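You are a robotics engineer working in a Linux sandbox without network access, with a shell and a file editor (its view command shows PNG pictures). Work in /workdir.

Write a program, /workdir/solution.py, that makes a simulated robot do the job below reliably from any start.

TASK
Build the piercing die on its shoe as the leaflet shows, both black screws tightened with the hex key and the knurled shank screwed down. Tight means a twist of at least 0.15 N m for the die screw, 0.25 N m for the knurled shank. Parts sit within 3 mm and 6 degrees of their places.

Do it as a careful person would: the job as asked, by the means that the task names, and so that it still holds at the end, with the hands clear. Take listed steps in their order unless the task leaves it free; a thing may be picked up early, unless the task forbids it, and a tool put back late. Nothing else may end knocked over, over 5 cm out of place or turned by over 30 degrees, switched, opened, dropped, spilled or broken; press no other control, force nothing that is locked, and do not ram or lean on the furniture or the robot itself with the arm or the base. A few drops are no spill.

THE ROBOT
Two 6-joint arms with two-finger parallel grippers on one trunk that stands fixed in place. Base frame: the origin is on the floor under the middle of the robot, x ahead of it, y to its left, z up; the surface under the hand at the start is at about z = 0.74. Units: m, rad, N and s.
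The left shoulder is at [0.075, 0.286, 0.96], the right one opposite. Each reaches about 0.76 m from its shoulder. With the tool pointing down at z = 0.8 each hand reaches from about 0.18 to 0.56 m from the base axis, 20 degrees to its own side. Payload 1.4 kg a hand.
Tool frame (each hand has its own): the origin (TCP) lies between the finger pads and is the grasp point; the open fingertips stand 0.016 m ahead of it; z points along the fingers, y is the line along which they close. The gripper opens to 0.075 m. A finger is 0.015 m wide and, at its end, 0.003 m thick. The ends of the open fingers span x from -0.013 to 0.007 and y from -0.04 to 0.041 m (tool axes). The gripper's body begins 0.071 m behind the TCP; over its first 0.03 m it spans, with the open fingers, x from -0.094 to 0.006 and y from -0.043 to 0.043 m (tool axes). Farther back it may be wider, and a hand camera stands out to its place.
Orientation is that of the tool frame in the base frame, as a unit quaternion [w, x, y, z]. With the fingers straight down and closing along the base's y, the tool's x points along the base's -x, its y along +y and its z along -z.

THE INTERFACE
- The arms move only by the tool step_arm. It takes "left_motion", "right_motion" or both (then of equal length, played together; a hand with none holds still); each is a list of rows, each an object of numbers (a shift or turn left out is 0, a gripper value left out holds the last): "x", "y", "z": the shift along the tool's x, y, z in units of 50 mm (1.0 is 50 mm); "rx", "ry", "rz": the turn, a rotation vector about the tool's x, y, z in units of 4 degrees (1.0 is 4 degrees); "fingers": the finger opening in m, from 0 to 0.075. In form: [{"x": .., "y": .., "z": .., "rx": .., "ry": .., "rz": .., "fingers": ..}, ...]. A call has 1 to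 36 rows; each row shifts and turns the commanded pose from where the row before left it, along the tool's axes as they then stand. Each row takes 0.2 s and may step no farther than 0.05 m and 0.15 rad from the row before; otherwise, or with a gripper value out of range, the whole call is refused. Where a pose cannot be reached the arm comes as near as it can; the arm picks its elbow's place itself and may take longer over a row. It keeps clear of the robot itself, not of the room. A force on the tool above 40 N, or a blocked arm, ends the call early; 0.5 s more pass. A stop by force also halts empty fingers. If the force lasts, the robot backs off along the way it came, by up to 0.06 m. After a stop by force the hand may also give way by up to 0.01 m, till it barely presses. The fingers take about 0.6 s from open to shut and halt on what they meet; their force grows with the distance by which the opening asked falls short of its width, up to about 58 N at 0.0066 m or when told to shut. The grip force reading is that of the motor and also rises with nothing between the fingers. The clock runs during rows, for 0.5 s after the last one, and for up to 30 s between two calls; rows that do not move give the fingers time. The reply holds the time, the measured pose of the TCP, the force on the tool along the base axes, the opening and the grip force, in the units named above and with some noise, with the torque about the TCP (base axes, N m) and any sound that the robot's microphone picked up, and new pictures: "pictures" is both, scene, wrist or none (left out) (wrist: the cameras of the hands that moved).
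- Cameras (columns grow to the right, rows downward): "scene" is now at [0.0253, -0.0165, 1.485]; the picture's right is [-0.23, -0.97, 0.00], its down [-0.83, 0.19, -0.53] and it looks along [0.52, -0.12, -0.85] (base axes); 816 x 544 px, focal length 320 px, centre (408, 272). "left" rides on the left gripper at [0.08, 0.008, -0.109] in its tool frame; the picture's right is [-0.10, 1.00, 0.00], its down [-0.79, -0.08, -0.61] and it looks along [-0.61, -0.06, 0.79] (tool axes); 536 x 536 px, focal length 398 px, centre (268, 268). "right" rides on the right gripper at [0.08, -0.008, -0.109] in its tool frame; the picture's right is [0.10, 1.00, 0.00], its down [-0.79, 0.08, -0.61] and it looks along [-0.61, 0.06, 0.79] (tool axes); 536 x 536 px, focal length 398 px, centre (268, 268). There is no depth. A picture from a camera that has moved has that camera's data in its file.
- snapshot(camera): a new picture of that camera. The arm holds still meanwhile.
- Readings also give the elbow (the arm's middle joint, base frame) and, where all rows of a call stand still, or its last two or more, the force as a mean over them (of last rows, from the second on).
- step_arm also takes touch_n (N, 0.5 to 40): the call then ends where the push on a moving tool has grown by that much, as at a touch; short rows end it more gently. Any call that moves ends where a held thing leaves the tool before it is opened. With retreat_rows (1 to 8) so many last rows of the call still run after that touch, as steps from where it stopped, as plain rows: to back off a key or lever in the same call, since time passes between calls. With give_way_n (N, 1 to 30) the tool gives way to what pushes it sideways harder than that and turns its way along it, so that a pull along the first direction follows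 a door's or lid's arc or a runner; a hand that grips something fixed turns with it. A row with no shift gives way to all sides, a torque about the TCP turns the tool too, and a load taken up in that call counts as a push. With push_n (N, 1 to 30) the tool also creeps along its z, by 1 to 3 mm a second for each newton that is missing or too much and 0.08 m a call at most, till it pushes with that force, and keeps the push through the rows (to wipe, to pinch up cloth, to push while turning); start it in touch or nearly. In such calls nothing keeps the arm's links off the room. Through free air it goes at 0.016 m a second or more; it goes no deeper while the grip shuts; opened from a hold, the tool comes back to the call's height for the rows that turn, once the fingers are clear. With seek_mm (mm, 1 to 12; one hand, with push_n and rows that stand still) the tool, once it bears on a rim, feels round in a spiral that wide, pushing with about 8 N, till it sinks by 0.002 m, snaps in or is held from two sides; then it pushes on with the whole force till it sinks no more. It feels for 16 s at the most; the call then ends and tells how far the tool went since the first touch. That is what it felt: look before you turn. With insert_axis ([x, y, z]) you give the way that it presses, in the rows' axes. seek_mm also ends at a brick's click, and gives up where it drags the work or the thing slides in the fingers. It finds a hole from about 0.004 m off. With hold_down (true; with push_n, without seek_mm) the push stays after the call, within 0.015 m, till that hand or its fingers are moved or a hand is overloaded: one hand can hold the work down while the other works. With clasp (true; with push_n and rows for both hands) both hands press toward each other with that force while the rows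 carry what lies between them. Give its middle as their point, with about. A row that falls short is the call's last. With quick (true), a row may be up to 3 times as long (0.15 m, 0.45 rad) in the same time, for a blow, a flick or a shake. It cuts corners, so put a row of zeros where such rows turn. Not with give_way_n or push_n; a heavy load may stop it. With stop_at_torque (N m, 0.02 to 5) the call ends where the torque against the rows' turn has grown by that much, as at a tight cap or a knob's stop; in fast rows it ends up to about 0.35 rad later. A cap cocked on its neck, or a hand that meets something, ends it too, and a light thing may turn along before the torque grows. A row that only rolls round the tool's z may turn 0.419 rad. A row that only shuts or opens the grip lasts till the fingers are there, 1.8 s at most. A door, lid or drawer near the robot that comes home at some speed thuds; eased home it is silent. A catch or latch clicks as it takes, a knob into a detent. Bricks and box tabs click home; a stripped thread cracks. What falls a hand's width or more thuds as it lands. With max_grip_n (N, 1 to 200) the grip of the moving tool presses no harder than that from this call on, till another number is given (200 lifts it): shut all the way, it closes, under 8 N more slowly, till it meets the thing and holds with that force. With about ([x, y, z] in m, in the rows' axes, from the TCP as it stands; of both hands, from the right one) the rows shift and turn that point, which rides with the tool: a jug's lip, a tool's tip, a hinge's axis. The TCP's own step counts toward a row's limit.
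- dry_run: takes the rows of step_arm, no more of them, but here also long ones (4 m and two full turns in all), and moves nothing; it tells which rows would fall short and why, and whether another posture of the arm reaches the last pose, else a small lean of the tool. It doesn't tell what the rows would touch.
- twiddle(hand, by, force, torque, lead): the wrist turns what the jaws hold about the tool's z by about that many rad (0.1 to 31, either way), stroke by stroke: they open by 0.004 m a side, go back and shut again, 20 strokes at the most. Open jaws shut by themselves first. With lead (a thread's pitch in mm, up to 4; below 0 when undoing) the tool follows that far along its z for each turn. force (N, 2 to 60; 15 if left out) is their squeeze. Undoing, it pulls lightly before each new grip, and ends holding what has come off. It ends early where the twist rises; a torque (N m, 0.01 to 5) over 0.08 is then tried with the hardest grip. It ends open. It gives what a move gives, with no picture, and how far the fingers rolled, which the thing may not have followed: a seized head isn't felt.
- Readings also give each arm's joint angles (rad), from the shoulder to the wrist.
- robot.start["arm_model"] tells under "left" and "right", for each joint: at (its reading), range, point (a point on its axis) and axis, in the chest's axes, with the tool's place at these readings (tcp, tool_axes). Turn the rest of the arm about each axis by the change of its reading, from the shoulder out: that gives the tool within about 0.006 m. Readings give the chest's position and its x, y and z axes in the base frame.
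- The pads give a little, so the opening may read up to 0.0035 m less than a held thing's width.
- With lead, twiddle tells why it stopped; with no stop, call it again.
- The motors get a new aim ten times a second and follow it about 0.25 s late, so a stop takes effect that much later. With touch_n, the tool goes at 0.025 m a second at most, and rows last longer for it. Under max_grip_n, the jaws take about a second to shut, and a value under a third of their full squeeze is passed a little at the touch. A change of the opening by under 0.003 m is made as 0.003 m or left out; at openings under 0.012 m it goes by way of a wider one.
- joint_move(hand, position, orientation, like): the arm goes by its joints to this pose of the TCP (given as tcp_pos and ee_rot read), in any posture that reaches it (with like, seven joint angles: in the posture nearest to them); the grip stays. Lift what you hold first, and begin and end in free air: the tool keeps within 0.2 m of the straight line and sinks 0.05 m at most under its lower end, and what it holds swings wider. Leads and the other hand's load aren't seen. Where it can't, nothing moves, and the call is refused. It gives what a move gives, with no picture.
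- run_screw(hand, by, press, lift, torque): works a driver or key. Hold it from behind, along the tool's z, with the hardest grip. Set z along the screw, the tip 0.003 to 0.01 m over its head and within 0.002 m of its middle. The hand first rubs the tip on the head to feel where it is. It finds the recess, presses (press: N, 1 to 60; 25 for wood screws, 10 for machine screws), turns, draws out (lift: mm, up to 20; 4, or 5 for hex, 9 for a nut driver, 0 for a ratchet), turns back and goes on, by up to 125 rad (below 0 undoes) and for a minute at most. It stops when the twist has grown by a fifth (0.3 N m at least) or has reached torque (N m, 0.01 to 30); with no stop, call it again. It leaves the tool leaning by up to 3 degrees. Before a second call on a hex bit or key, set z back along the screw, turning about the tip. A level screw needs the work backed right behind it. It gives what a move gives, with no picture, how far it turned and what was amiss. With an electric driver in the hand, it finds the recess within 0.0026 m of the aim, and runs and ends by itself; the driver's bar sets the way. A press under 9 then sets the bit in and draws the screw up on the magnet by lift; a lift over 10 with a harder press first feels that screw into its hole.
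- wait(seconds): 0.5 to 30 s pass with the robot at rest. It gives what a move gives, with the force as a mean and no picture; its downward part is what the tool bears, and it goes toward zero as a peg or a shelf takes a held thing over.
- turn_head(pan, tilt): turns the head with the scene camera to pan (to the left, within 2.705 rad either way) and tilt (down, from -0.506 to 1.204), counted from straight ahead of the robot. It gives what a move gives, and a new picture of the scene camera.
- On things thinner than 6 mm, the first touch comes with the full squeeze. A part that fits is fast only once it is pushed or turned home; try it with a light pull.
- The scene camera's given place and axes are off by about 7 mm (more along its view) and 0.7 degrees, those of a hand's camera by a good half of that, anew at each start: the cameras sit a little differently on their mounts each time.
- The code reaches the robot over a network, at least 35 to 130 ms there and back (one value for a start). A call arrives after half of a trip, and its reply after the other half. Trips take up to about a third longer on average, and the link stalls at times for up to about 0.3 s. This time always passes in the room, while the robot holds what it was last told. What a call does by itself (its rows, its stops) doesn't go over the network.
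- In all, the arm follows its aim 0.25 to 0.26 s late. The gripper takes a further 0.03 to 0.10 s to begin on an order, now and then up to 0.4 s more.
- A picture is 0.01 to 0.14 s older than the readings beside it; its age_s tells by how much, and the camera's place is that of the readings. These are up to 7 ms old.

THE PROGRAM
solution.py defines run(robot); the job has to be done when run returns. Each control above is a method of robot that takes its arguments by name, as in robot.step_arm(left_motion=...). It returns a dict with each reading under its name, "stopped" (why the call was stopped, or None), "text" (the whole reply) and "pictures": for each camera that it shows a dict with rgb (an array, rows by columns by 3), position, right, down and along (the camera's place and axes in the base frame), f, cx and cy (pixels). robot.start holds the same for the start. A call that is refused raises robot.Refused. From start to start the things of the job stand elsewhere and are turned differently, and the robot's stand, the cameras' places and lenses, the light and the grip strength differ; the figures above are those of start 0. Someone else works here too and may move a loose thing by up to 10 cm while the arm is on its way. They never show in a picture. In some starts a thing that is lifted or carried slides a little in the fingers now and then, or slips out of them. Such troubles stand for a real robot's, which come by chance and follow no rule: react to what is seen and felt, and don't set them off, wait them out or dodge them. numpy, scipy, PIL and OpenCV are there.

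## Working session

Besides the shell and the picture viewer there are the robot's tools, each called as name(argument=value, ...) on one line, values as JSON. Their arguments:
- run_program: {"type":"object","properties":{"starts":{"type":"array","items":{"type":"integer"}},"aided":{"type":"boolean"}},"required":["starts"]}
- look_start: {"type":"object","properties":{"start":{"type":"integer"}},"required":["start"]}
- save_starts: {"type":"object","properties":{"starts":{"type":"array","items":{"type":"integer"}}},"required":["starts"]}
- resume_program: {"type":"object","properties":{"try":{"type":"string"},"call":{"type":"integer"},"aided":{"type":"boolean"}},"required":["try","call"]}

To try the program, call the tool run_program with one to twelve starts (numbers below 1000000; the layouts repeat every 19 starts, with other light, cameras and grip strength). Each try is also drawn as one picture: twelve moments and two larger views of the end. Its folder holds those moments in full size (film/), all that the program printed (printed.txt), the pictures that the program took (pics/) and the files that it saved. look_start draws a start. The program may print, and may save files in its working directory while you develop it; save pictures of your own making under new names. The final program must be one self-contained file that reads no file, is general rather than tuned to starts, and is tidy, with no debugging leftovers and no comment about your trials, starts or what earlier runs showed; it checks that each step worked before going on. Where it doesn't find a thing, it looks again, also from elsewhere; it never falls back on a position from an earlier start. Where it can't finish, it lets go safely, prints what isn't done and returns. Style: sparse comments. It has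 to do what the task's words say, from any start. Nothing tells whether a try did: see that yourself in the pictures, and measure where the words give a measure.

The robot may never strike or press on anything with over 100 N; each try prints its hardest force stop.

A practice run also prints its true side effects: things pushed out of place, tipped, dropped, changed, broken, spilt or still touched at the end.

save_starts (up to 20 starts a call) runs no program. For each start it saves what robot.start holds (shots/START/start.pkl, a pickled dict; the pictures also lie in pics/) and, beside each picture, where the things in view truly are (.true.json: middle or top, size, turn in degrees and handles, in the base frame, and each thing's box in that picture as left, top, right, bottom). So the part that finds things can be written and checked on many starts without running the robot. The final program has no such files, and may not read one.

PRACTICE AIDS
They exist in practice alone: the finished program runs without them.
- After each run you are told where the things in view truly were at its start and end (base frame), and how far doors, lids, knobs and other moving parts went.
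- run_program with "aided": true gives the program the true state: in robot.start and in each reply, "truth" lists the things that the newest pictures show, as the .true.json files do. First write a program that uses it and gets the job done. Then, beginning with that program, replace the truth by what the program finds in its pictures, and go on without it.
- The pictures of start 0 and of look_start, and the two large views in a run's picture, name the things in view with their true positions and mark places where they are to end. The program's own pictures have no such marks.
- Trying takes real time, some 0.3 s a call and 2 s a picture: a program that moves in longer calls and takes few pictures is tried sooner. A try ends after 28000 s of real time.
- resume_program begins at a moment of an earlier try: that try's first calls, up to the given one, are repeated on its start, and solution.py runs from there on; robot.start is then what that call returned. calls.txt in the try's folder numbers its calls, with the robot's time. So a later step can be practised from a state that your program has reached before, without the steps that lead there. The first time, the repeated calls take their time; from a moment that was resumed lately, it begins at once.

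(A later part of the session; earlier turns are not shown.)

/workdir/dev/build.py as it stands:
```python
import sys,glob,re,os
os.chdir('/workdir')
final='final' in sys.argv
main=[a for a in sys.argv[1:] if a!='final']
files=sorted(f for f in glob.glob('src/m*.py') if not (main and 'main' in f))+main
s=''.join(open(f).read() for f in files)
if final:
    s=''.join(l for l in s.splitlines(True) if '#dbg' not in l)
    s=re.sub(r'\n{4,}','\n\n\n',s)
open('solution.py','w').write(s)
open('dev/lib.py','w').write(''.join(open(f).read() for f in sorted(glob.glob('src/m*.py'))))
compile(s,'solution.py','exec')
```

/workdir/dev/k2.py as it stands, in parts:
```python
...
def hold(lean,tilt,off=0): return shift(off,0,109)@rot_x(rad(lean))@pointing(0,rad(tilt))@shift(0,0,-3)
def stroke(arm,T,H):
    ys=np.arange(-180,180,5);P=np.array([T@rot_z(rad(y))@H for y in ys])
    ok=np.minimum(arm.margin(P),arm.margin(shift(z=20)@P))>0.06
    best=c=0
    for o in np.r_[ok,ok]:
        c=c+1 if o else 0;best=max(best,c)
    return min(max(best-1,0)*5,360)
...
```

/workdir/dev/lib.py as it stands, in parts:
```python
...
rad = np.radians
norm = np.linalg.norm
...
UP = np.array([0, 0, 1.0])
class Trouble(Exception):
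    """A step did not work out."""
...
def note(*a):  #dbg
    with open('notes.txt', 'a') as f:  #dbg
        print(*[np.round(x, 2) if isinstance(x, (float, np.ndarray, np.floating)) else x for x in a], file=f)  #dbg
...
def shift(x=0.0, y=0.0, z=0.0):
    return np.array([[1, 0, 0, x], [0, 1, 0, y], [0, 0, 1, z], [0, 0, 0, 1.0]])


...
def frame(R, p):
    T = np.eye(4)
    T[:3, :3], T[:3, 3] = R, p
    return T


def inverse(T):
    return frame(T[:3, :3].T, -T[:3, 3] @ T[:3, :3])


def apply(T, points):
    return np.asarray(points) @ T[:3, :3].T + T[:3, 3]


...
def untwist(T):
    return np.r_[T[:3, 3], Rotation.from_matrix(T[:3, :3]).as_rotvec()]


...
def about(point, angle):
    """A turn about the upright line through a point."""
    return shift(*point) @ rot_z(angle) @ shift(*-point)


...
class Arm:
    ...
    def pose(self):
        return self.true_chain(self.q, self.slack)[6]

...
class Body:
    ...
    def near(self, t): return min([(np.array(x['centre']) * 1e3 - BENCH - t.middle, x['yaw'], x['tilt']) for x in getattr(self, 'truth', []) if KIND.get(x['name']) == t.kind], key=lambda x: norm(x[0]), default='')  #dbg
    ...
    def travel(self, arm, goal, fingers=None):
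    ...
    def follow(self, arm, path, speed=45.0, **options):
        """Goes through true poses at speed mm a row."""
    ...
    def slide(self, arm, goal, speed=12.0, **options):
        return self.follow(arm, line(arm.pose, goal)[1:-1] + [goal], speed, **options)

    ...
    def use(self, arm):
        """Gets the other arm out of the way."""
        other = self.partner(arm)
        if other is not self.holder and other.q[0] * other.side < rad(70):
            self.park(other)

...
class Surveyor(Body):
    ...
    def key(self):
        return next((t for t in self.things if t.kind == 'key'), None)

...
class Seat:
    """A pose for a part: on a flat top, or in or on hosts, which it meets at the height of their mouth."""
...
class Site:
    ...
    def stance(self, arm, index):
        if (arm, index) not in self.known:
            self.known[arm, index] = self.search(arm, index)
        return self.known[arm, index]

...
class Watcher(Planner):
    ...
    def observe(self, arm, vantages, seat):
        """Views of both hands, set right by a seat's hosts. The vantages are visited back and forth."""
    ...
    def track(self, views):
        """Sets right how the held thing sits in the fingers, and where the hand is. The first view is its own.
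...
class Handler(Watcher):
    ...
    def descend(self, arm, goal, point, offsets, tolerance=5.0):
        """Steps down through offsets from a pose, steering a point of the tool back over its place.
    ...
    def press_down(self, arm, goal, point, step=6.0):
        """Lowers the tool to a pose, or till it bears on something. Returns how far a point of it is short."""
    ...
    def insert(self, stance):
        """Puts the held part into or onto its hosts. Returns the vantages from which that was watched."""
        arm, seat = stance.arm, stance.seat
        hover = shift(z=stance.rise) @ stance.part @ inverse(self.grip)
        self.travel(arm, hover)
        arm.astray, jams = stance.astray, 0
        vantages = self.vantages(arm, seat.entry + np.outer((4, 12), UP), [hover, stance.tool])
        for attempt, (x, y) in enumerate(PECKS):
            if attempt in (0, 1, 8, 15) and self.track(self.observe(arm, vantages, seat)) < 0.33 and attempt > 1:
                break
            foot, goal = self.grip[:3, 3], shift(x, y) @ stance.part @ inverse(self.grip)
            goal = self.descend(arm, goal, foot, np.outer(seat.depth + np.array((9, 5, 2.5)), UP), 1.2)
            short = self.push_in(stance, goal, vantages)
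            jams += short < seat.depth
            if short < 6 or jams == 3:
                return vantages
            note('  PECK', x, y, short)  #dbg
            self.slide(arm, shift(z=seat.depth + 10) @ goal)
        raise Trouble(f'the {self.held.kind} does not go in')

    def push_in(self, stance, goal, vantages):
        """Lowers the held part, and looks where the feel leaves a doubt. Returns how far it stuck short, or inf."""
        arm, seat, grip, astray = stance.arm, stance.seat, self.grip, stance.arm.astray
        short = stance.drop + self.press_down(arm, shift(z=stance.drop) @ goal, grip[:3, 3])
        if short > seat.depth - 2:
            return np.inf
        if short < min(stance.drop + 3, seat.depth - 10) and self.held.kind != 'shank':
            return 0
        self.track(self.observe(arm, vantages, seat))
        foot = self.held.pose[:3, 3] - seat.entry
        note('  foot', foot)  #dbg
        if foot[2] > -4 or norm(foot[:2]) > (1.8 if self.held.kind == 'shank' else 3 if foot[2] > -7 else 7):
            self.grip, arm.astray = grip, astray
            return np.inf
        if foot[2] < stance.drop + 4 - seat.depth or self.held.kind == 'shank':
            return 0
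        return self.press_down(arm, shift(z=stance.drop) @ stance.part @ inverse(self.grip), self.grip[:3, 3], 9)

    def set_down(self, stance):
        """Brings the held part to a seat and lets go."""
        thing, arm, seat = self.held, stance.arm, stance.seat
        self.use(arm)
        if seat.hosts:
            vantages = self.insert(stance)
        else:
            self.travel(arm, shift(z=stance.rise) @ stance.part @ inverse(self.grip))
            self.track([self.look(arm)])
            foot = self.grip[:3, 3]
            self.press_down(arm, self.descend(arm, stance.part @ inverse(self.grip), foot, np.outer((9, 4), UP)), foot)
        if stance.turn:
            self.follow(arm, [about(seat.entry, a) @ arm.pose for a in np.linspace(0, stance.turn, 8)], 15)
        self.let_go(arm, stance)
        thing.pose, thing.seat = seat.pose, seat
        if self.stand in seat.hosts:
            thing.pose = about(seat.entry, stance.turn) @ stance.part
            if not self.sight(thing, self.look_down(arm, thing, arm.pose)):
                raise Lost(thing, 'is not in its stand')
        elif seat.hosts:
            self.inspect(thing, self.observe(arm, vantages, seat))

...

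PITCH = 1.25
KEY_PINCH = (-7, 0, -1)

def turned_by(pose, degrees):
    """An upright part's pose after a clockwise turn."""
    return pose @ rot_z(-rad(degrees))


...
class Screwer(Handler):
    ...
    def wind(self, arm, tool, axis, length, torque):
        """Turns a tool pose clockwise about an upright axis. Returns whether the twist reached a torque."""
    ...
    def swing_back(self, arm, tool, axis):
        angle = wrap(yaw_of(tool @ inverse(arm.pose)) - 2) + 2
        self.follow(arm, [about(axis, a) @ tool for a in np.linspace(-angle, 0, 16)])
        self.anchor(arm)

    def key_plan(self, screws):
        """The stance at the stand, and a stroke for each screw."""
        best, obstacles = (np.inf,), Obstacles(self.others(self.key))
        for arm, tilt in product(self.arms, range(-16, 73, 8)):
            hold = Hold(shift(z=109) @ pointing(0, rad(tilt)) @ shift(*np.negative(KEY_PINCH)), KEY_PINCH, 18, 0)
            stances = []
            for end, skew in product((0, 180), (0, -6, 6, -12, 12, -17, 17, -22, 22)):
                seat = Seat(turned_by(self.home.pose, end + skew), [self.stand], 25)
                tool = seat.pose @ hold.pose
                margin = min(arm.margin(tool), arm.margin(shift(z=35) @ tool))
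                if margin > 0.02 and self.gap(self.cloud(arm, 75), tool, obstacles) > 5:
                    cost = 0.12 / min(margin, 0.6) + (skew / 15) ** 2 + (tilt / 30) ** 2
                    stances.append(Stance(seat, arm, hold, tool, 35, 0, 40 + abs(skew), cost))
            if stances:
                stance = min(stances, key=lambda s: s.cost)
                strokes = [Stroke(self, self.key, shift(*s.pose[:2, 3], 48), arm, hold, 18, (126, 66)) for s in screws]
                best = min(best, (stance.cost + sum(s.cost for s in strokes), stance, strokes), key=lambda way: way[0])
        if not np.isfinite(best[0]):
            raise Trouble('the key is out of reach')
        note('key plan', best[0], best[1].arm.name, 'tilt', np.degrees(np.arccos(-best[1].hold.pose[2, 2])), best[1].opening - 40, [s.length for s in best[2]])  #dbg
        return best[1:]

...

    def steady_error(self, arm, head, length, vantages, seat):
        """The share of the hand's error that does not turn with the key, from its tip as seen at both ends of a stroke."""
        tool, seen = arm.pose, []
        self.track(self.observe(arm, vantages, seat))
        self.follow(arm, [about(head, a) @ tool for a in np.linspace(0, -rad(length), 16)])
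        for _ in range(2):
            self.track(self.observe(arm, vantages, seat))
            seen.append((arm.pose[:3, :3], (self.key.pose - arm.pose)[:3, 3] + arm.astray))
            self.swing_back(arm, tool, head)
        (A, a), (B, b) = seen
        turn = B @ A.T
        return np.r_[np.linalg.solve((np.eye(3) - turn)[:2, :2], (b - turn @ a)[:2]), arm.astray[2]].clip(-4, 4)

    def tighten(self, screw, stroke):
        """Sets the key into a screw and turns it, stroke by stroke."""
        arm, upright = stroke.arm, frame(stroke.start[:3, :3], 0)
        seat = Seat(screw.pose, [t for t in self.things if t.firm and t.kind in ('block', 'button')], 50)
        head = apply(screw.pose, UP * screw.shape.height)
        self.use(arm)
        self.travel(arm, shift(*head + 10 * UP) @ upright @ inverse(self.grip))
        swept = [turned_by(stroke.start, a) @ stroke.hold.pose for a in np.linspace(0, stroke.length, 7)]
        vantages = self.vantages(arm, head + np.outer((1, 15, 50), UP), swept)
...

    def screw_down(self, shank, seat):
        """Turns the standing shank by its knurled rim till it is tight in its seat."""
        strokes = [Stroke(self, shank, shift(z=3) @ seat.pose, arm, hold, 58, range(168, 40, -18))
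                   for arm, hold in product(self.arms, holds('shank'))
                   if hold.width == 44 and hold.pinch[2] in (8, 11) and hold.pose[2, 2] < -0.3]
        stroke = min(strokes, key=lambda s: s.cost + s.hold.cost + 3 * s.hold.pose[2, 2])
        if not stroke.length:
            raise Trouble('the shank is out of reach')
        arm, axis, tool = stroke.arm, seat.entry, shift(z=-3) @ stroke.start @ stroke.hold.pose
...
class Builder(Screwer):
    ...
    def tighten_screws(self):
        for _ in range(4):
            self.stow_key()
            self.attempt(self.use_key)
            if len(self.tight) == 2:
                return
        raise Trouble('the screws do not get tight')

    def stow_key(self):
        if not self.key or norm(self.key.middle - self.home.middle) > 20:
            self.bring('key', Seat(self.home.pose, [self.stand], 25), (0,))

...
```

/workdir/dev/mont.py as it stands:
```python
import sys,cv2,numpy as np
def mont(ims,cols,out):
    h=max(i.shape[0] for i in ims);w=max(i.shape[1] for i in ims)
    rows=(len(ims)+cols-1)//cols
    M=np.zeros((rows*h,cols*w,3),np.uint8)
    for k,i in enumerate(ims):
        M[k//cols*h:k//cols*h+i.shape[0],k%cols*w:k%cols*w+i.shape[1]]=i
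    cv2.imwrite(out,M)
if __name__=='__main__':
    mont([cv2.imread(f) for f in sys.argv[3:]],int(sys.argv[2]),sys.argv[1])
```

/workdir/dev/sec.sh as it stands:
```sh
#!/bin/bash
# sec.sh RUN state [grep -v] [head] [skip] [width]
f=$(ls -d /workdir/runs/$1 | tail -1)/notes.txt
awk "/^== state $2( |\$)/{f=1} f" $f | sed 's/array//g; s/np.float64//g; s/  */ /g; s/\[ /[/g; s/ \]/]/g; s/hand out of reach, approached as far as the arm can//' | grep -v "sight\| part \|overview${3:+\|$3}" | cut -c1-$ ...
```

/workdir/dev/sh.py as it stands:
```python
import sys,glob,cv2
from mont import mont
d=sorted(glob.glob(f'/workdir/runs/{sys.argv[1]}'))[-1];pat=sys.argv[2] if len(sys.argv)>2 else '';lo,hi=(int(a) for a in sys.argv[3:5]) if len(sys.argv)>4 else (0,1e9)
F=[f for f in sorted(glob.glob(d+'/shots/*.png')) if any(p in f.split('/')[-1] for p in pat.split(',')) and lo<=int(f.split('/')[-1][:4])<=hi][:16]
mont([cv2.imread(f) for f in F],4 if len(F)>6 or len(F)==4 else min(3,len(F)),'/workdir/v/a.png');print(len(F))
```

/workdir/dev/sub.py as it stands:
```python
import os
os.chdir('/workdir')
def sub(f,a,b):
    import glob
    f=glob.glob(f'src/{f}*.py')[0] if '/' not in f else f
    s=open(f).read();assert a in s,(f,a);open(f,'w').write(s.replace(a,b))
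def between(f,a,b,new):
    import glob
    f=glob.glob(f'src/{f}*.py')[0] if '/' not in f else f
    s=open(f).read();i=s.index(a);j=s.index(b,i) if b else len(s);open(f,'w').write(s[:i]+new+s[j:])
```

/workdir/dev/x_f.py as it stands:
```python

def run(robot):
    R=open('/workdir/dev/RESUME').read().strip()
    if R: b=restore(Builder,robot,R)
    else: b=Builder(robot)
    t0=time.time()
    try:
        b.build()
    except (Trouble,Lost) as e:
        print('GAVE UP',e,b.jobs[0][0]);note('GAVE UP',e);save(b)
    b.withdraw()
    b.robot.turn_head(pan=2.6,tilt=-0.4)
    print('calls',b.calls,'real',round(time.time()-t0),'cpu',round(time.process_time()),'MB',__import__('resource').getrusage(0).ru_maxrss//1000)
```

```bash
cd /workdir; cat src/m6_survey.py
```

```text
# ---------------------------------------------------------------- getting to know the bench

class Surveyor(Body):
    """Finds the things on the bench and keeps track of them."""

    @property
    def key(self):
        return next((t for t in self.things if t.kind == 'key'), None)

    def find_fixtures(self):
        for arm in self.arms:
            self.park(arm)
        for pan in (0, -0.35, 0.35, -0.7, 0.7):
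            scene = View(self.take(self.robot.turn_head(pan=pan, tilt=1.0))['pictures']['scene'])
            found = [Overview(scene).find(kind) for kind in ('shoe', 'rack', 'key', 'leaflet')]
            if all(found):
                self.scene = scene
                self.shoe, self.rack, _, self.leaflet = found
                self.things += found
                return
        raise Trouble('the shoe, the rack, the key and the leaflet were not all found')

    def calibrate(self):
        fixtures = [self.shoe, self.rack]
        self.calibration = calibration = Calibration(self.arms, fixtures)
        obstacles = Obstacles(self.things)
        self.views = []
        for arm in self.arms:
            cloud, choices = self.cloud(arm, 75), []
            for thing in fixtures * 2000:
                T = self.aim(arm, apply(thing.pose, UP * 25), *self.random.uniform((230, -100, -30, -30), (520, 100, 45, 30)))
                if T[0, 3] > 200 and arm.margin(T) > 0.1 and self.gap(cloud, T, obstacles, 60) > 25:
                    choices.append((T, thing, arm.joints_for(T), inverse(T @ arm.eye) @ thing.pose))
                    if len(choices) > 100:
                        break
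            note(arm.name, 'choices', len(choices))  #dbg
            views, good = [], 0
            while choices and good < 9 and len(views) < 14:
                T, thing, _, _ = choices.pop(np.argmax([calibration.gain(arm, *c[1:], good) for c in choices]))
                if not self.visit(arm, T):
                    continue
                views.append(self.look(arm))
                LOG.append(('cal', arm.name, thing.kind, views[-1].rgb, arm.q, arm.slack, arm.width))  #dbg
                if calibration.add(views[-1], thing, self.others(thing)) is not None:
                    calibration.solve()
                    good += 1
            if len(views) > 3 and (tips := find_fingertips(views)) is not None:
                calibration.tips.append((views[0], tips))
            self.views += views
            self.park(arm)
        calibration.solve(3)
        for arm in self.arms: e = arm.error; note(arm.name, np.degrees(e[:11]), e[11:14], np.degrees(e[14:16]), e[17:20], np.degrees(e[20:]))  #dbg
        note('resid', np.median(abs(np.array(calibration.residuals)), 0), [np.r_[t.pose[:2, 3], yaw_of(t.pose) * 57.3] for t in fixtures])  #dbg

    def map_bench(self):
        """Sets the scene picture right by the calibrated shoe and rack, and finds the rest of the fixed things."""
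        overview = Overview(self.scene)
        seen, true = [], []
        for thing in (self.shoe, self.rack):
            pose = overview.find(thing.kind).pose
            pose = Fit([self.scene], thing, pose, sliding(thing, pose, 4, 0.04), (), (3, 2, 2)).pose
            corners = thing.shape.solids[0].section(thing.shape.solids[0].half[2])
            seen.append(self.scene.project(apply(pose, corners)))
            true.append(apply(thing.pose, corners))
        seen, true, first = np.vstack(seen), np.vstack(true), self.scene.pose
        spread = np.r_[[15] * 3, [0.03] * 3]

        def misses(x):
            self.scene.pose = first @ twist(x * spread)
            return np.r_[(self.scene.project(true) - seen).ravel() / 1.5, x]

        misses(least_squares(misses, np.zeros(6)).x)
        overview = Overview(self.scene)
        self.bench = overview.bench().astype(float)
        self.bench[self.bench[:, 0] > self.bench[:, 0].mean(), 0] -= 45  # posts stand on its back edge
        for thing in (self.key, self.leaflet):
            thing.pose = (overview.find(thing.kind) or thing).pose
        self.key.pose = flat(*self.key.pose[:2, 3], yaw_of(self.shoe.pose), 6)
        self.stand = Thing('stand', shift(z=-6) @ self.key.pose)
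        self.things.append(self.stand)

    def on_bench(self, points, inset):
        outline = self.bench.astype(np.float32)
        return np.array([cv2.pointPolygonTest(outline, (float(p[0]), float(p[1])), True) > inset for p in points])

    def sweep(self, points, times=1.5, arms=None):
        """Takes pictures till each point has been seen some times, from near and from different sides."""
        obstacles = Obstacles(self.others())
        choices, worth, rays = [], [], []
        for arm in arms or self.arms:
            cloud = self.cloud(arm, 75)
            for point in points[self.random.integers(len(points), size=min(500, 150 + 5 * len(points)))]:
                T = self.aim(arm, point, *self.random.uniform((200, -80, -25, -15), (440, 80, 35, 15)))
                if arm.margin(T) > 0.05 and self.gap(cloud, T, obstacles) > 15:
                    camera = T @ arm.eye
                    local = apply(inverse(camera), points)
                    u, v = (local[:, :2] / np.maximum(local[:, 2:], 1) * 398).T
                    clear = (abs(u) < 235) & (v > -235) & ((v < -75) | (abs(u) < 70) & (v < 100))
                    clear &= ~obstacles.hidden(points, camera[:3, 3])
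                    choices.append((arm, T))
                    rays.append(unit(camera[:3, 3] - points))
                    worth.append(clear * np.clip(4 * rays[-1][:, 2] - 1.6, 0, 1)
                                 * np.interp(norm(local, axis=1), (200, 380, 520), (1, 0.8, 0)))
        worth, rays = np.array(worth), np.array(rays)
        need, chosen = np.full(len(points), float(times)), []
        while choices and len(chosen) < 36:
            gains = (worth * np.minimum(need, 1)).sum(1)
            best = gains.argmax()
            if gains[best] < 0.1 + len(points) / 160:
                break
            chosen.append(choices[best])
            need = np.maximum(need - worth[best], 0)
            worth = worth * np.where(((rays * rays[best]).sum(2) > 0.94) & (worth[best] > 0.3), 0.15, 1)
            worth[best] = 0
        views = []
        for arm, T in sorted(chosen, key=lambda c: (c[0].side, c[0].solve(c[1])[0])):
            if self.visit(arm, T):
                views.append(self.look(arm))
                LOG.append(('pic', arm.name, 'sweep', views[-1].rgb, arm.q, arm.slack, arm.width))  #dbg
        note('sweep', len(points), len(views), (need > 0.5).sum(), (need >= times).sum())  #dbg
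        return views

    def locate_key(self):
        around = apply(self.stand.pose, [(x, y, z) for x, z in ((-35, 126), (35, 126), (-40, 20), (40, 20)) for y in (-20, 20)])
        views = self.sweep(around, 2.5)
        others = self.others(self.key, self.stand)
        evidence = [Evidence(view, self.bench, others) for view in views]
        for thing, span in ((self.key, 32), (self.stand, 16)):
            guess = Guess(thing.kind, thing.pose, evidence, others).search(span, rad(8))
            pose = guess.thing.pose
            fit = Fit(views, thing, pose, sliding(thing, pose, 3, 0.05, 1), others)
            note(thing.kind, guess.quality, guess.cover, fit.share, pose[:3, 3] - thing.pose[:3, 3], fit.pose[:3, 3], yaw_of(fit.pose) * 57.3)  #dbg
            self.stand.pose = flat(*fit.pose[:2, 3], yaw_of(self.shoe.pose))
            thing.pose = fit.pose
            others.append(thing)
        self.home = Thing('key', self.key.pose)
        for view in views: shot(self, view, 'key', self.key, self.stand, half=200)  #dbg
        return views

    def locate_leaflet(self, views):
        face = LEAN @ shift(z=148.5) @ rot_y(-np.pi / 2)
        card = Thing('card', self.leaflet.pose @ shift(-5) @ face)
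        fit = Fit(views, card, card.pose, sliding(card, card.pose, 6, 0.03, 1), self.others(self.leaflet), (10, 6, 4, 2, 2))
        note('leaflet', fit.share, fit.count, fit.moved)  #dbg
        self.leaflet.pose = (fit.pose if fit.share > 0.3 else card.pose) @ inverse(face)

    def fixed(self):
        return [t for t in self.things if t.firm or t.kind == 'key']

    def take_stock(self):
        views = self.locate_key() + self.sweep(self.bench_points())
        for view in self.views:
            view.update()
        self.locate_leaflet(self.views + views)
        self.identify(self.views + views, np.r_[self.bench.min(0), self.bench.max(0)], (None,))
        for _ in range(2):
            if self.missing():
                self.search(self.shoe.middle, np.inf, 0)
        self.headroom = 0.0

    def missing(self):
        return Counter(PARTS) - Counter(t.kind for t in self.things)

    def identify(self, views, box, supports):
        evidence = [Evidence(view, self.bench, self.things) for view in views]
        self.things += [g.thing for g in recognise(self.missing(), evidence, self.things, box, supports)]

    def search(self, centre, radius, doubt):
        """Looks around a point for the missing parts, and for those that were thought to lie within doubt of it."""
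        self.things = [t for t in self.things if t in self.fixed() or norm((t.middle - centre)[:2]) >= doubt]
        supports = [t for t in self.things if t.top and norm((t.middle - centre)[:2]) < radius + 100]
        points = np.vstack([self.bench_points(), *(apply(t.pose, t.shape.skin[-16:] * (0.7, 0.7, 0)) + UP * 35 for t in supports)])
        headroom, self.headroom = self.headroom, max(self.headroom, 75)
        views = self.sweep(points[norm((points - centre)[:, :2], axis=1) < radius + 30], 2.2)
        self.headroom = headroom
        box = np.r_[np.maximum(self.bench.min(0), centre[:2] - radius - 60), np.minimum(self.bench.max(0), centre[:2] + radius + 60)]
        self.identify(views, box, (None, *supports))

    def find_again(self, thing):
        self.things.remove(thing)
        for radius, doubt in ((130, 130), (300, 130), (np.inf, 0), (np.inf, np.inf)):
            self.search(thing.middle, radius, doubt)
            if not self.missing():
                return

    def bench_points(self):
        """Places on the bench within reach and in front of the leaflet."""
        grid = np.mgrid[150:1000:30, -1100:1100:30, 15:16].reshape(3, -1).T.astype(float)
        reach = np.min([norm(grid[:, :2] - arm.base[:2], axis=1) for arm in self.arms], 0)
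        return grid[self.on_bench(grid, 15) & (reach < 700) & (Obstacles(self.things).distance(grid) > 3)]
```

```bash
cd /workdir/dev; export OMP_NUM_THREADS=1; awk '/grip 5.5 6.75/{f=1} f' ../runs/053_start7/notes.txt | grep -v "wide" | cut -c1-170 | head -24; python sh.py 053_start7 spot,track 1190 1300; tail -12 ../runs/053_start7/printed.txt | cut -c1-400
```

```text
  grip 5.5 6.75 [ 0.47 -0.36  0.03  0.16 -0.04  0.11]
  vantages 67 [(469, 138, 16), (438, 98, 14)] barred 1
   host right 0.0 0 [0. 0. 0. 0. 0. 0.] [2. 2. 2.]
   host left 0.8 59 [-0.65  1.6  -2.23 -0.12 -0.12  0.  ] [1.43 1.31 0.7 ]
   host left 0.65 62 [-1.25  1.05 -2.04 -0.15  0.01 -0.01] [0.6  1.89 0.65]
   track 3 0.84 177 [-3.83  1.12 -1.66] slip [ 1.17  0.18 -0.95 -0.12  0.84 -0.01] arm [-1.61  0.87 -0.82] [0.84 0.59 0.55]
   miss [ 0.86 -0.69  1.43]
   down 15.55 9.88 [1.39 2.19] F [-6.   2.8  5.4] 1.1
   host right 0.71 87 [-3.92  1.09  0.63 -0.22 -0.55  0.05] [0.54 0.32 0.32]
   host left 0.56 61 [-0.95  0.72 -1.66 -0.13  0.03  0.  ] [0.6  1.88 0.65]
   host left 0.55 58 [-0.59  0.89 -0.81 -0.13 -0.11 -0.  ] [1.47 1.36 0.71]
   track 3 0.76 178 [ 0.87 -0.83 -0.  ] slip [ 0.12  0.11 -3.56 -0.12  0.02  0.34] arm [ 1.34 -0.27 -1.36] [0.32 0.54 0.39]
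  foot [ 6.3  -0.38 -2.25]
  PECK 0.0 0.0 inf
   host right 0.86 59 [ 0.13  0.55  2.28 -0.09 -0.18 -0.01] [0.69 0.33 0.34]
   host left 0.71 59 [-0.46  1.06 -0.64 -0.15 -0.14  0.  ] [1.45 1.33 0.7 ]
   host left 0.63 62 [-2.29  0.72 -1.79 -0.13  0.   -0.01] [0.59 1.87 0.65]
   track 3 0.72 168 [-3.86 -0.65 -1.09] slip [-1.83  0.13 -2.04 -0.02  3.39  0.18] arm [-2.33  0.   -3.15] [0.32 0.57 0.29]
   miss [ 0.61 -0.79  0.64]
   down -3.25 -1 [-2.77  1.87] F [-5.3  0.7  4. ] -0.3
  sight key 0.14 117 [-0.04 -0.26 -0.04]
LOST the key is not in its stand
sweep 86 12 3 0
  part key [ 800.63 -469.33    9.  ] 90 1.91 5460 6.72
11
GAVE UP no key is within reach tighten the screws
calls 1301 real 927 cpu 87 MB 403
```

View /workdir/v/a.png

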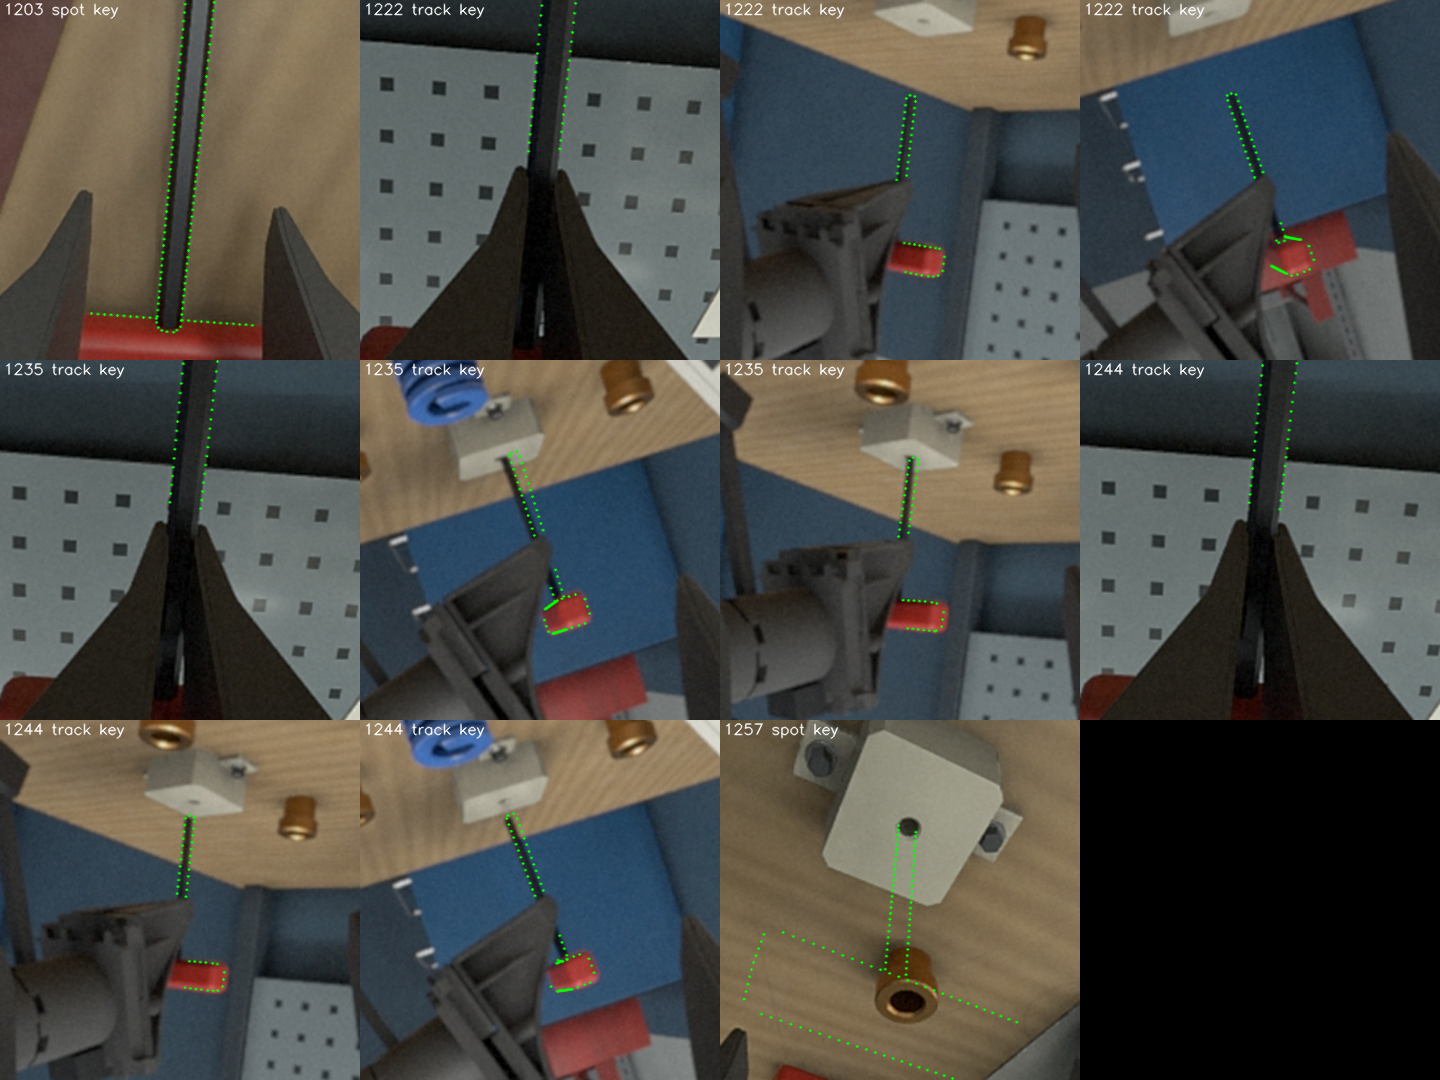

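```bash
cd /workdir; export OMP_NUM_THREADS=1 OPENBLAS_NUM_THREADS=1; PYTHONPATH=dev python - <<'E'
from sub import *
between('m8b_',"    def tighten(self","    def screw_down(",'''    def watch_key(self, hold, vantages, seat):
        """Follows the key in the fingers, and gives up the hold once it has slipped far."""
        share = self.track(self.observe(self.holder, vantages, seat))
        slip = untwist(shift(*np.negative(hold.pinch)) @ self.grip @ hold.pose @ shift(*hold.pinch))
        note('  held', slip[:3], np.degrees(norm(slip[3:])), self.near(self.key))  #dbg
        if share < 0.4 or norm(slip[:3]) > 10 or norm(slip[3:]) > rad(12):
            raise Trouble('the key has slipped in the fingers')

    def tighten(self, screw, stroke):
        """Sets the key into a screw and turns it, stroke by stroke, till it meets the torque twice running."""
        arm, upright = stroke.arm, frame(stroke.start[:3, :3], 0)
        seat = Seat(screw.pose, [t for t in self.things if t.firm and t.kind in ('block', 'button')], 50)
        head = apply(screw.seat.pose, UP * screw.shape.height)
        self.use(arm)
        self.travel(arm, shift(*head + 14 * UP) @ upright @ inverse(self.grip))
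        swept = [turned_by(stroke.start, a) @ stroke.hold.pose for a in np.linspace(0, stroke.length, 7)]
        vantages = self.vantages(arm, head + np.outer((1, 15, 50), UP), swept)
        steady, tight = self.steady_error(stroke, head, vantages, seat), False
        note('  steady', steady)  #dbg
        for _ in range(3600 // stroke.length):
            self.watch_key(stroke.hold, vantages, seat)
            arm.astray = steady
            grip = inverse(arm.pose) @ self.key.pose
            tip, sunk = grip[:3, 3], (screw.seat.pose - screw.pose)[2, 3]
            note('  head', head, sunk, self.near(screw))  #dbg
            goal = shift(*head) @ upright @ inverse(grip)
            tool = shift(z=-5.5 - sunk) @ self.descend(arm, goal, tip, np.outer((7, 4.5, 2.5), UP) - UP * sunk / 2, 0.8)
            self.follow(arm, [tool], 3)
            note('   in', apply(arm.pose, tip) - apply(goal, tip), arm.force)  #dbg
            tool = shift(z=max(arm.force[2] - 8, 0) / 2) @ tool
            was_tight, tight = tight, self.wind(arm, tool, apply(tool, tip), stroke.length, 0.45)
            self.slide(arm, shift(z=17 + sunk) @ arm.pose, 7)
            screw.pose = shift(z=-min(sunk + stroke.length / 400, SCREW_TRAVEL)) @ screw.seat.pose
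            if tight and was_tight:
                return
            self.swing_back(arm, shift(z=17 + sunk) @ tool, head)
        raise Trouble('a screw does not get tight')

''')
between('m8b_',"    def steady_error(","        (A, a), (B, b) = seen",'''    def steady_error(self, stroke, head, vantages, seat):
        """The share of the hand's error that does not turn with the key, from its tip as seen at both ends of a stroke."""
        arm, tool, seen = stroke.arm, stroke.arm.pose, []
        self.watch_key(stroke.hold, vantages, seat)
        self.follow(arm, [about(head, a) @ tool for a in np.linspace(0, -rad(stroke.length), 16)])
        for _ in range(2):
            self.track(self.observe(arm, vantages, seat))
            seen.append((arm.pose[:3, :3], (self.key.pose - arm.pose)[:3, 3] + arm.astray))
            self.swing_back(arm, tool, head)
''')
sub('m8b_',"PITCH = 1.25\n","PITCH, SCREW_TRAVEL = 1.25, 4.5\n")
sub('m8b_',"shift(z=109) @ pointing","shift(z=108) @ pointing")
sub('m8_',"""            if attempt in (0, 1, 8, 15) and self.track(self.observe(arm, vantages, seat)) < 0.33 and attempt > 1:""",
"""            if self.track(self.observe(arm, vantages, seat)) < 0.33 and attempt > 2:""")
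between('m8_',"        arm, seat, grip, astray = stance.arm","    def set_down(",'''        arm, seat, kind = stance.arm, stance.seat, self.held.kind
        short = stance.drop + self.press_down(arm, shift(z=stance.drop) @ goal, self.grip[:3, 3])
        if short > seat.depth - 2:
            return np.inf
        if short < min(stance.drop + 3, seat.depth - 10) and kind not in ('shank', 'key'):
            return 0
        self.track(self.observe(arm, vantages, seat))
        foot = self.held.pose[:3, 3] - seat.entry
        note('  foot', foot)  #dbg
        if foot[2] > (-6 if kind == 'key' else -4) or norm(foot[:2]) > (1.8 if kind == 'shank' else 3 if foot[2] > -7 else 7):
            return np.inf
        if foot[2] < stance.drop + 4 - seat.depth or kind == 'shank':
            return 0
        return self.press_down(arm, shift(z=stance.drop) @ stance.part @ inverse(self.grip), self.grip[:3, 3], 9)

''')
sub('m9_build',"""        for _ in range(4):
            self.stow_key()""","""        for _ in range(8):
            self.stow_key()""")
E
python dev/build.py dev/x_common.py dev/x_f.py; dev/sec.sh 053_start11 1458 "host\|settle\|lag\|wide\|miss" 90 1 170
```

```text
== state 1458 fit a bush
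bush plan right 0.58 1.59 tilt 0 [1.5 0. 33.] drop 6 [557.07 -420.78 13.5] to [455.92 -259.93 75.]
 spot bush q 2.11 1.0 share 0.53 152 [0. 0. 0.] [-0.24 -0.02 0.06 0.27]
 grip 28.3 30.0 [0.07 0.11 1.04 0.33 0.12 0.07]
 vantages 100 [(367, 149, 13)] barred 0
 track 2 0.59 148 [-0.62 -0.09 -1.86] slip [-0.53 0.27 2.38 0.18 -1.79 -0.] arm [-0.11 -1.33 0.55] [0.45 0.34 0.53]
 down 33.39 27.94 [-0.48 -1.12] F [0.3 2.4 9.1] 0.3
 PECK 0.0 0.0 inf
 track 2 0.64 146 [0.93 2.28 -1.48] slip [-0.53 0.14 0.87 0.1 -0.92 0.01] arm [1. 0.42 -0.39] [1.41 1.41 0.7]
 down 10.32 5.16 [0.14 -0.88] F [0.7 1.3 10.1] -1.1
 track 2 0.72 120 [0.36 0.12 0.73] slip [1.07 -0.03 -1.33 0. -0.47 0.] arm [1.22 0.99 -0.48] [1.89 1.85 1.79]
 foot [1.99 -0.99 -23.91]
 down 9.99 2.09 [1.87 -1.84] F [0.4 3.4 16.2] 3
 PECK -0.0 0.0 9.99
 down 34.63 30.42 [1.66 -1.88] F [2.4 0.9 7.3] 0.7
 PECK -0.41 1.75 inf
 down 34.03 29.79 [1.35 -1.3] F [3.1 1.5 7.7] -0.7
 PECK -1.72 0.52 inf
 down 33.89 29.03 [1.57 -0.38] F [1.6 0.5 7.2] -0.4
 PECK -1.31 -1.23 inf
 down 34.29 29.46 [0.93 -2.16] F [-4.6 0. 7.6] -0.1
 PECK 0.41 -1.75 inf
 down 13.02 7.35 [1.27 -1.75] F [1.1 1.7 9.1] 0.1
 track 2 0.65 139 [0.51 0.3 0.96] slip [1.35 -0.16 -1.89 0.1 -1.55 0.] arm [1.53 1.58 -0.68] [1.87 1.86 1.78]
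 foot [2.26 -1.46 -23.09]
 down 11.09 2.91 [2.11 -2.08] F [-0.3 3.1 14.7] 3
 PECK 1.72 -0.52 11.09
 down 35.19 29.74 [0.68 -1.29] F [2.2 2.6 9.3] -0.2
 PECK 1.31 1.23 inf
 track 2 0.59 143 [0.23 0.61 -0.19] slip [-0.3 -0.05 0.37 0.04 -1.29 -0.01] arm [1.84 1.69 -0.6] [1.41 1.42 0.69]
 down 34.03 28.91 [1.21 -1.02] F [-0.8 1.2 8.9] 0.3
 PECK -3.23 -1.59 inf
 down 34.94 29.88 [1.47 -2.14] F [1.7 1.7 8.9] 0.7
 PECK -1.68 -3.19 inf
 down 34.79 29.99 [0.85 -0.09] F [1.1 0.8 9.4] 1.5
 PECK 0.52 -3.56 inf
 down 12.86 7.38 [1.33 -1.65] F [1.3 2.2 7.4] 0.8
 track 2 0.62 136 [0.15 0.03 0.48] slip [1.02 0.08 -1.29 0.08 -1.55 0.01] arm [1.98 1.87 -0.91] [1.87 1.86 1.78]
 foot [2.83 -3.37 -22.74]
 down 11.63 3.26 [2.76 -3.51] F [-4.5 -0.7 10.8] 3
 inspect bush 0.57 216 [0.82 0.17 17.72] -0.09 [0.41, 0.39, 0.43, 0.47, 0.57, 0.56] (([2.08, 6.93, 17.5]), 1.0, 1)
DOUBT
sweep 6 4 0 0
 inspect bush 0.65 485 [0.06 -0.11 18.49] 0.03 [0.35, 0.36, 0.41, 0.4, 0.65, 0.63] (([2.08, 6.93, 17.5]), 1.0, 1)
DOUBT
TROUBLE the bush does not sit right
bush plan right 0.51 1.8 tilt 16 [-1.59 0. 32.99] drop 6 [455.98 -260.04 106.99] to [455.92 -259.93 75.]
 spot bush q 2.24 0.36 share 0.55 156 [0. -2.5 0.] [0.61 -0.36 -0.01 -0.07]
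 grip 29.0 30.0 [-0.02 -0.27 0.26 -0.23 0.07 0.32]
 vantages 100 [(292, 82, 11)] barred 0
 track 2 0.63 175 [-0.46 -0.12 -3.85] slip [-0.46 0.33 2.15 -0.1 -0.75 0.05] arm [-1.68 0.6 -1.91] [0.98 0.35 1.14]
 down 9.75 4.15 [-0.38 -1.36] F [1.7 0.2 11.4] 0.7
 track 2 0.55 152 [1.14 -0.68 -1.03] slip [0.31 -0.02 -0.36 -0.02 0.15 0.] arm [-0.34 -0.27 -3.09] [1.32 0.36 1.01]
 foot [1.24 -1.2 -28.21]
 down 5.98 -1 [1.37 -1.46] F [0.4 -0.5 15.3] 3
 inspect bush 0.54 225 [-0.31 0.27 14.63] -0.02 [0.36, 0.39, 0.44, 0.5, 0.54, 0.4] (([2.08, 7.93, 17.5]), 2.0, 2)
DOUBT
sweep 6 4 0 0
 inspect bush 0.63 485 [-0.06 -0.01 18.9] 0.13 [0.39, 0.35, 0.37, 0.36, 0.63, 0.61] (([2.08, 7.93, 17.5]), 2.0, 2)
DOUBT
TROUBLE the bush does not sit right
bush plan right 0.57 1.8 tilt -16 [4.47 0. 32.16] drop 6 [455.86 -259.94 107.4] to [455.92 -259.93 75.]
 spot bush q 2.29 0.26 share 0.63 129 [0. -1.5 0.] [-0.03 0.75 0.35 -0.13]
 grip 28.3 30.0 [-0.69 0.31 0.77 0.12 0.34 -0.02]
 vantages 100 [(399, 85, 21), (364, 145, 12)] barred 0
 track 3 0.71 143 [-0.16 -0.72 0.35] slip [0.51 0.08 0.19 0.01 2.02 0.01] arm [-0.42 0.62 0.28] [0.66 0.44 0.46]
 down 14.64 9.54 [-0.27 -0.87] F [0.4 1.2 6.] 1.0
 track 3 0.55 126 [-0.29 1.49 -0.79] slip [-0.24 0.31 0.19 -0.01 0.22 0.01] arm [-0.52 2.1 -0.38] [1.81 1.66 1.66]
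 foot [0.3 -1.1 -22.68]
 down 11.41 3.32 [0.57 -1.54] F [-0.2 5.2 10.9] 3
 PECK 0.0 0.0 11.41
 track 3 0.66 143 [-0.1 -0.05 0.72] slip [0.28 -0.15 -0.6 -0. 1.1 -0.01] arm [-0.78 2.36 -0.08] [0.69 0.43 0.48]
 down 14.09 9.78 [-0.11 -0.18] F [-0.1 1.6 5.1] 0.4
 track 3 0.57 134 [-0.62 0.6 -0.55] slip [-0.09 -0.05 -0.05 0.01 -0.01 -0.] arm [-1.42 2.89 -0.65] [1.81 1.64 1.63]
 foot [-0.3 -0.93 -22.39]
 down 11.51 3.61 [-0.41 -1.75] F [-0.5 3.3 12.4] 3
 PECK -0.0 0.0 11.51
 down 13.99 8.28 [0.02 -1.88] F [-1.5 1.3 6.3] 1.0
 track 3 0.53 131 [-0.96 0.37 0.15] slip [0.2 0.26 -0.41 0.01 0.9 0.01] arm [-2.3 3.57 -0.8] [1.8 1.65 1.64]
 foot [-0.58 0.42 -22.56]
 down 11.72 3.44 [0.22 -1.33] F [0.1 6. 10.5] 3
 inspect bush 0.68 281 [-0.16 0.63 17.41] 0.0 [0.27, 0.31, 0.31, 0.64, 0.68, 0.59] (([1.08, 7.93, 16.5]), -5.0, 1)
DOUBT
sweep 6 3 0 0
 inspect bush 0.66 375 [-0.23 -0.17 20.87] -0.03 [0.3, 0.43, 0.47, 0.42, 0.65, 0.66] (([1.08, 7.93, 16.5]), -5.0, 1)
DOUBT
TROUBLE the bush does not sit right
bush plan right 0.89 2.18 tilt -32 [4.24 0. 30.78] drop 6 [455.69 -260.1 109.37] to [455.92 -259.93 75.]
 spot bush q 0.39 0.28 share 0.88 112 [-0.5 -0.5 0.] [-0. 0.12 -0.01 -0.11]
 grip 27.3 30.0 [0.12 0.87 1.05 -0.19 -0.2 -0.02]
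```

```bash
cd /workdir; for d in runs/05[013]_start* runs/049* runs/047*; do echo "$(basename $d) $(grep -h 'inspect plate' $d/notes.txt | tail -1 | sed 's/array//g; s/  */ /g' | cut -c1-60) | $(awk '/^== state.*fit a bush/{f=1} /^== state.*fit a punch/{f=0} f && /down/' $d/notes.txt | awk '{printf "%d ", $2}' | cut -c1-70)"; done; dev/sec.sh 053_start11 1458 "host\|settle\|lag\|wide\|miss" 40 90 170; grep -n "^== state" runs/053_start11/notes.txt | tail -12
```

```text
050_start10  | 
050_start11  | 
050_start12  inspect plate 0.83 347 [-1.18 -0.02 0.35] 0.21 [0.83, 0.46, | 1 
050_start13  inspect plate 0.74 349 [ 1.21 -0.43 0.49] -0.39 [0.74, 0.31 | 0 0 
050_start14  inspect plate 0.77 360 [-2.9 -0.31 0.33] -0.12 [0.77, 0.37, | 0 11 10 11 11 0 
050_start15  inspect plate 0.8 364 [1. 0.5 0.46] 0.33 [0.8, 0.8, 0.26, 0 | 0 0 
050_start16  inspect plate 0.79 363 [1.71 0.1 0.44] 0.12 [0.79, 0.79, 0. | 0 10 10 8 9 0 
050_start9  inspect plate 0.8 355 [0.8 0.51 0.48] -0.06 [0.8, 0.82, 0.2 | 0 0 
051_start1  inspect plate 0.85 350 [ 0.13 -0.74 0.68] -0.31 [0.85, 0.86 | 0 0 
051_start10  inspect plate 0.82 370 [0.44 1.39 0.63] 0.23 [0.82, 0.85, 0 | 0 10 0 
051_start11  | 
051_start12  inspect plate 0.84 358 [-0.03 0.82 0.69] -0.13 [0.84, 0.85, | 0 32 33 33 33 34 33 17 10 35 35 12 18 18 18 12 32 33 34 0 33 33 14 34 
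051_start13  inspect plate 0.76 381 [-0.12 -0.17 0.64] -0.11 [0.76, 0.73 | 0 0 
051_start14  inspect plate 0.8 357 [ 0.09 -0.45 0.32] -0.1 [0.8, 0.8, 0. | 0 0 
051_start17  | 
051_start18  inspect plate 0.83 354 [ 0.6 -1.08 0.61] 0.19 [0.83, 0.84,  | 11 0 32 36 36 36 36 36 0 
053_start0  inspect plate 0.84 391 [-0.28 1. 0.88] -0.17 [0.84, 0.84, 0 | 0 -1 
053_start11  inspect plate 0.8 353 [-2.44 1.1 0.4 ] 0.22 [0.8, 0.3, 0.32 | 0 33 10 9 34 34 33 34 13 11 35 34 34 34 12 11 9 5 14 11 14 11 13 11 0 
053_start12  inspect plate 0.83 345 [1.63 0.73 0.82] -0.24 [0.83, 0.83,  | 0 0 1 8 9 -2 
053_start17  | 
053_start2  inspect plate 0.78 363 [ 2.57 -0.28 0.56] -0.04 [0.78, 0.79 | 0 1 
053_start6  inspect plate 0.78 355 [-0.08 1.47 0.45] -0.08 [0.78, 0.47, | 0 -1 
053_start7  | 
053_start8  inspect plate 0.85 359 [0.49 0.65 0.58] -0.27 [0.85, 0.86,  | 1 0 
049_start0  | 
049_start2  inspect plate 0.81 357 [0.84 1.18 0.41] 0.02 [0.81, 0.82, 0 | 0 
049_start5  inspect plate 0.81 356 [0.36 1.59 0.44] 0.22 [0.81, 0.81, 0 | 0 0 
049_start6  inspect plate 0.79 354 [-0.02 -0.33 0.45] -0.04 [0.79, 0.79 | 0 7 0 
049_start7  | 
049_start8  | 
047_start0  | 
047_start2  | 
047_start3  inspect plate 0.77 354 [-2.43 0.21 0.31] -0.46 [0.77, 0.52, | 9 8 1 1 
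047_start4  inspect plate 0.81 359 [0.88 0.38 0.3 ] -0.16 [0.81, 0.56,  | 1 0 
 grip 27.3 30.0 [0.12 0.87 1.05 -0.19 -0.2 -0.02]
 vantages 18 [(456, 85, 8), (452, 142, 16)] barred 0
 track 3 0.69 105 [1.16 -0.66 -3.53] slip [0.16 0.15 2.5 0.01 -0.07 -0.01] arm [0.97 0.75 -1.49] [1.53 1.24 0.91]
 down 0.06 -1 [-0.44 0.17] F [-0.4 -0.2 0.8] -0.2
 inspect bush 0.95 168 [0.29 0.85 4.82] 0.09 [0.73, 0.95, 0.74, 0.76, 0.63, 0.42] (([2.08, 7.93, 0.5]), -6.0, 0)
DOUBT
sweep 6 0 6 6
 inspect bush 0.95 168 [0.29 0.85 4.82] 0.09 [0.73, 0.95, 0.74, 0.76, 0.63, 0.42] (([2.08, 7.93, 0.5]), -6.0, 0)
DOUBT
TROUBLE the bush does not sit right
bush plan right 1.12 1.95 tilt 32 [-4.56 0. 34.12] drop 6 [456.21 -259.08 93.32] to [455.92 -259.93 75.]
 spot bush q 1.41 0.19 share 0.72 104 [-3. 0.5 0.] [0.23 -0.29 -0.46 0.12]
 grip 28.7 30.0 [0.43 0.05 0.93 0.38 -0.11 -0.13]
 vantages 100 [(327, 85, 17)] barred 0
 track 2 0.54 178 [1.94 -0.71 -1.9] slip [-1.44 0.24 3.42 -0.04 0.88 0.01] arm [-0.07 1. 0.24] [0.58 0.33 0.39]
 down -0.64 -1 [-2.5 0.97] F [0. 0.9 1.7] 0.6
 inspect bush 0.73 165 [-0.1 -0. 1.83] 0.33 [0.73, 0.62, 0.33, 0.28, 0.25, 0.18] (([2.08, 7.93, 0.5]), -6.0, 0)
== state 1862 fit a punch
punch plan right 0.4 1.6 tilt 0 [1.5 0. 52.] drop 4 [302.12 -43.74 23.5] to [452.06 -329.31 56.]
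 spot punch q 2.05 1.0 share 0.73 89 [-0.5 1. 0.] [0.21 -0.06 0.55 -0.03]
 grip 12.3 14.0 [0.74 -0.86 1.09 0.04 -0.22 -0.07]
 vantages 100 [(362, 139, 19)] barred 0
 track 2 0.87 77 [-2.28 -1.15 2.74] slip [0.98 0.1 -1.24 -0.02 0.32 0.] arm [-2.13 0.08 1.5] [0.38 0.31 0.49]
 down 2.68 -1 [-0.01 -0.28] F [1.1 0.1 6.2] -0.1
 inspect punch 0.81 77 [0.02 -0.07 0.34] 0.0 [0.81, 0.84, 0.39, 0.3, 0.27, 0.26] (([5.94, 6.31, 0.5]), -150.0, 0)
== state 1901 fit a punch
punch plan right 0.4 1.6 tilt 0 [1.5 0. 52.] drop 4 [270.55 -142.45 23.5] to [452.48 -304.32 56.]
 spot punch q 2.14 1.0 share 0.73 88 [0. 1. 0.] [0.06 0.35 0.54 -0.06]
 grip 12.3 14.0 [0.94 0.19 0.48 -0.25 0.07 -0.2]
 vantages 100 [(278, 145, 15)] barred 0
 track 2 0.76 98 [-2.63 3.37 2.25] slip [1.3 0.18 -1.98 0.05 -0.03 -0.] arm [-2.79 2.09 0.26] [0.39 0.33 0.39]
 down 1.03 -1 [-1.56 -0.31] F [0.6 -0.5 5.3] 0.2
 inspect punch 0.69 87 [0.17 0.09 0.42] 0.02 [0.69, 0.55, 0.27, 0.23, 0.21, 0.2] (([5.52, 6.32, 0.5]), 174.0, 0)
== state 1937 fit a shank
shank plan right 3.89 3.33 tilt 80 [-7.88 0. 46.39] drop 0 [342.48 -367.24 19.06] to [452.27 -316.82 92.5]
 spot shank q 2.4 0.99 share 0.79 146 [-2. 1. 0.] [-0.35 0.27 0.04 -0.04]
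 aside [3. 3. 3. 4.]
 grip 19.2 20.0 [1.04 -2.23 -2.7 -0.34 0.29 0.25]
 vantages 100 [(278, 89, 16), (303, 143, 25)] barred 1
 track 3 0.8 336 [-5.02 -0.84 -3.68] slip [0.23 0.18 -0.62 0.01 1.02 0.06] arm [-3.8 -0.02 -3.54] [0.31 0.5 0.28]
593:== state 1223 put the key back
594:== state 1223 fit a pillar
610:== state 1259 fit a pillar
625:== state 1292 fit a spring
640:== state 1340 fit a spring
655:== state 1386 fit a plate
670:== state 1421 fit a bush
685:== state 1458 fit a bush
890:== state 1862 fit a punch
905:== state 1901 fit a punch
920:== state 1937 fit a shank
945:== state 1984 screw the shank down
```

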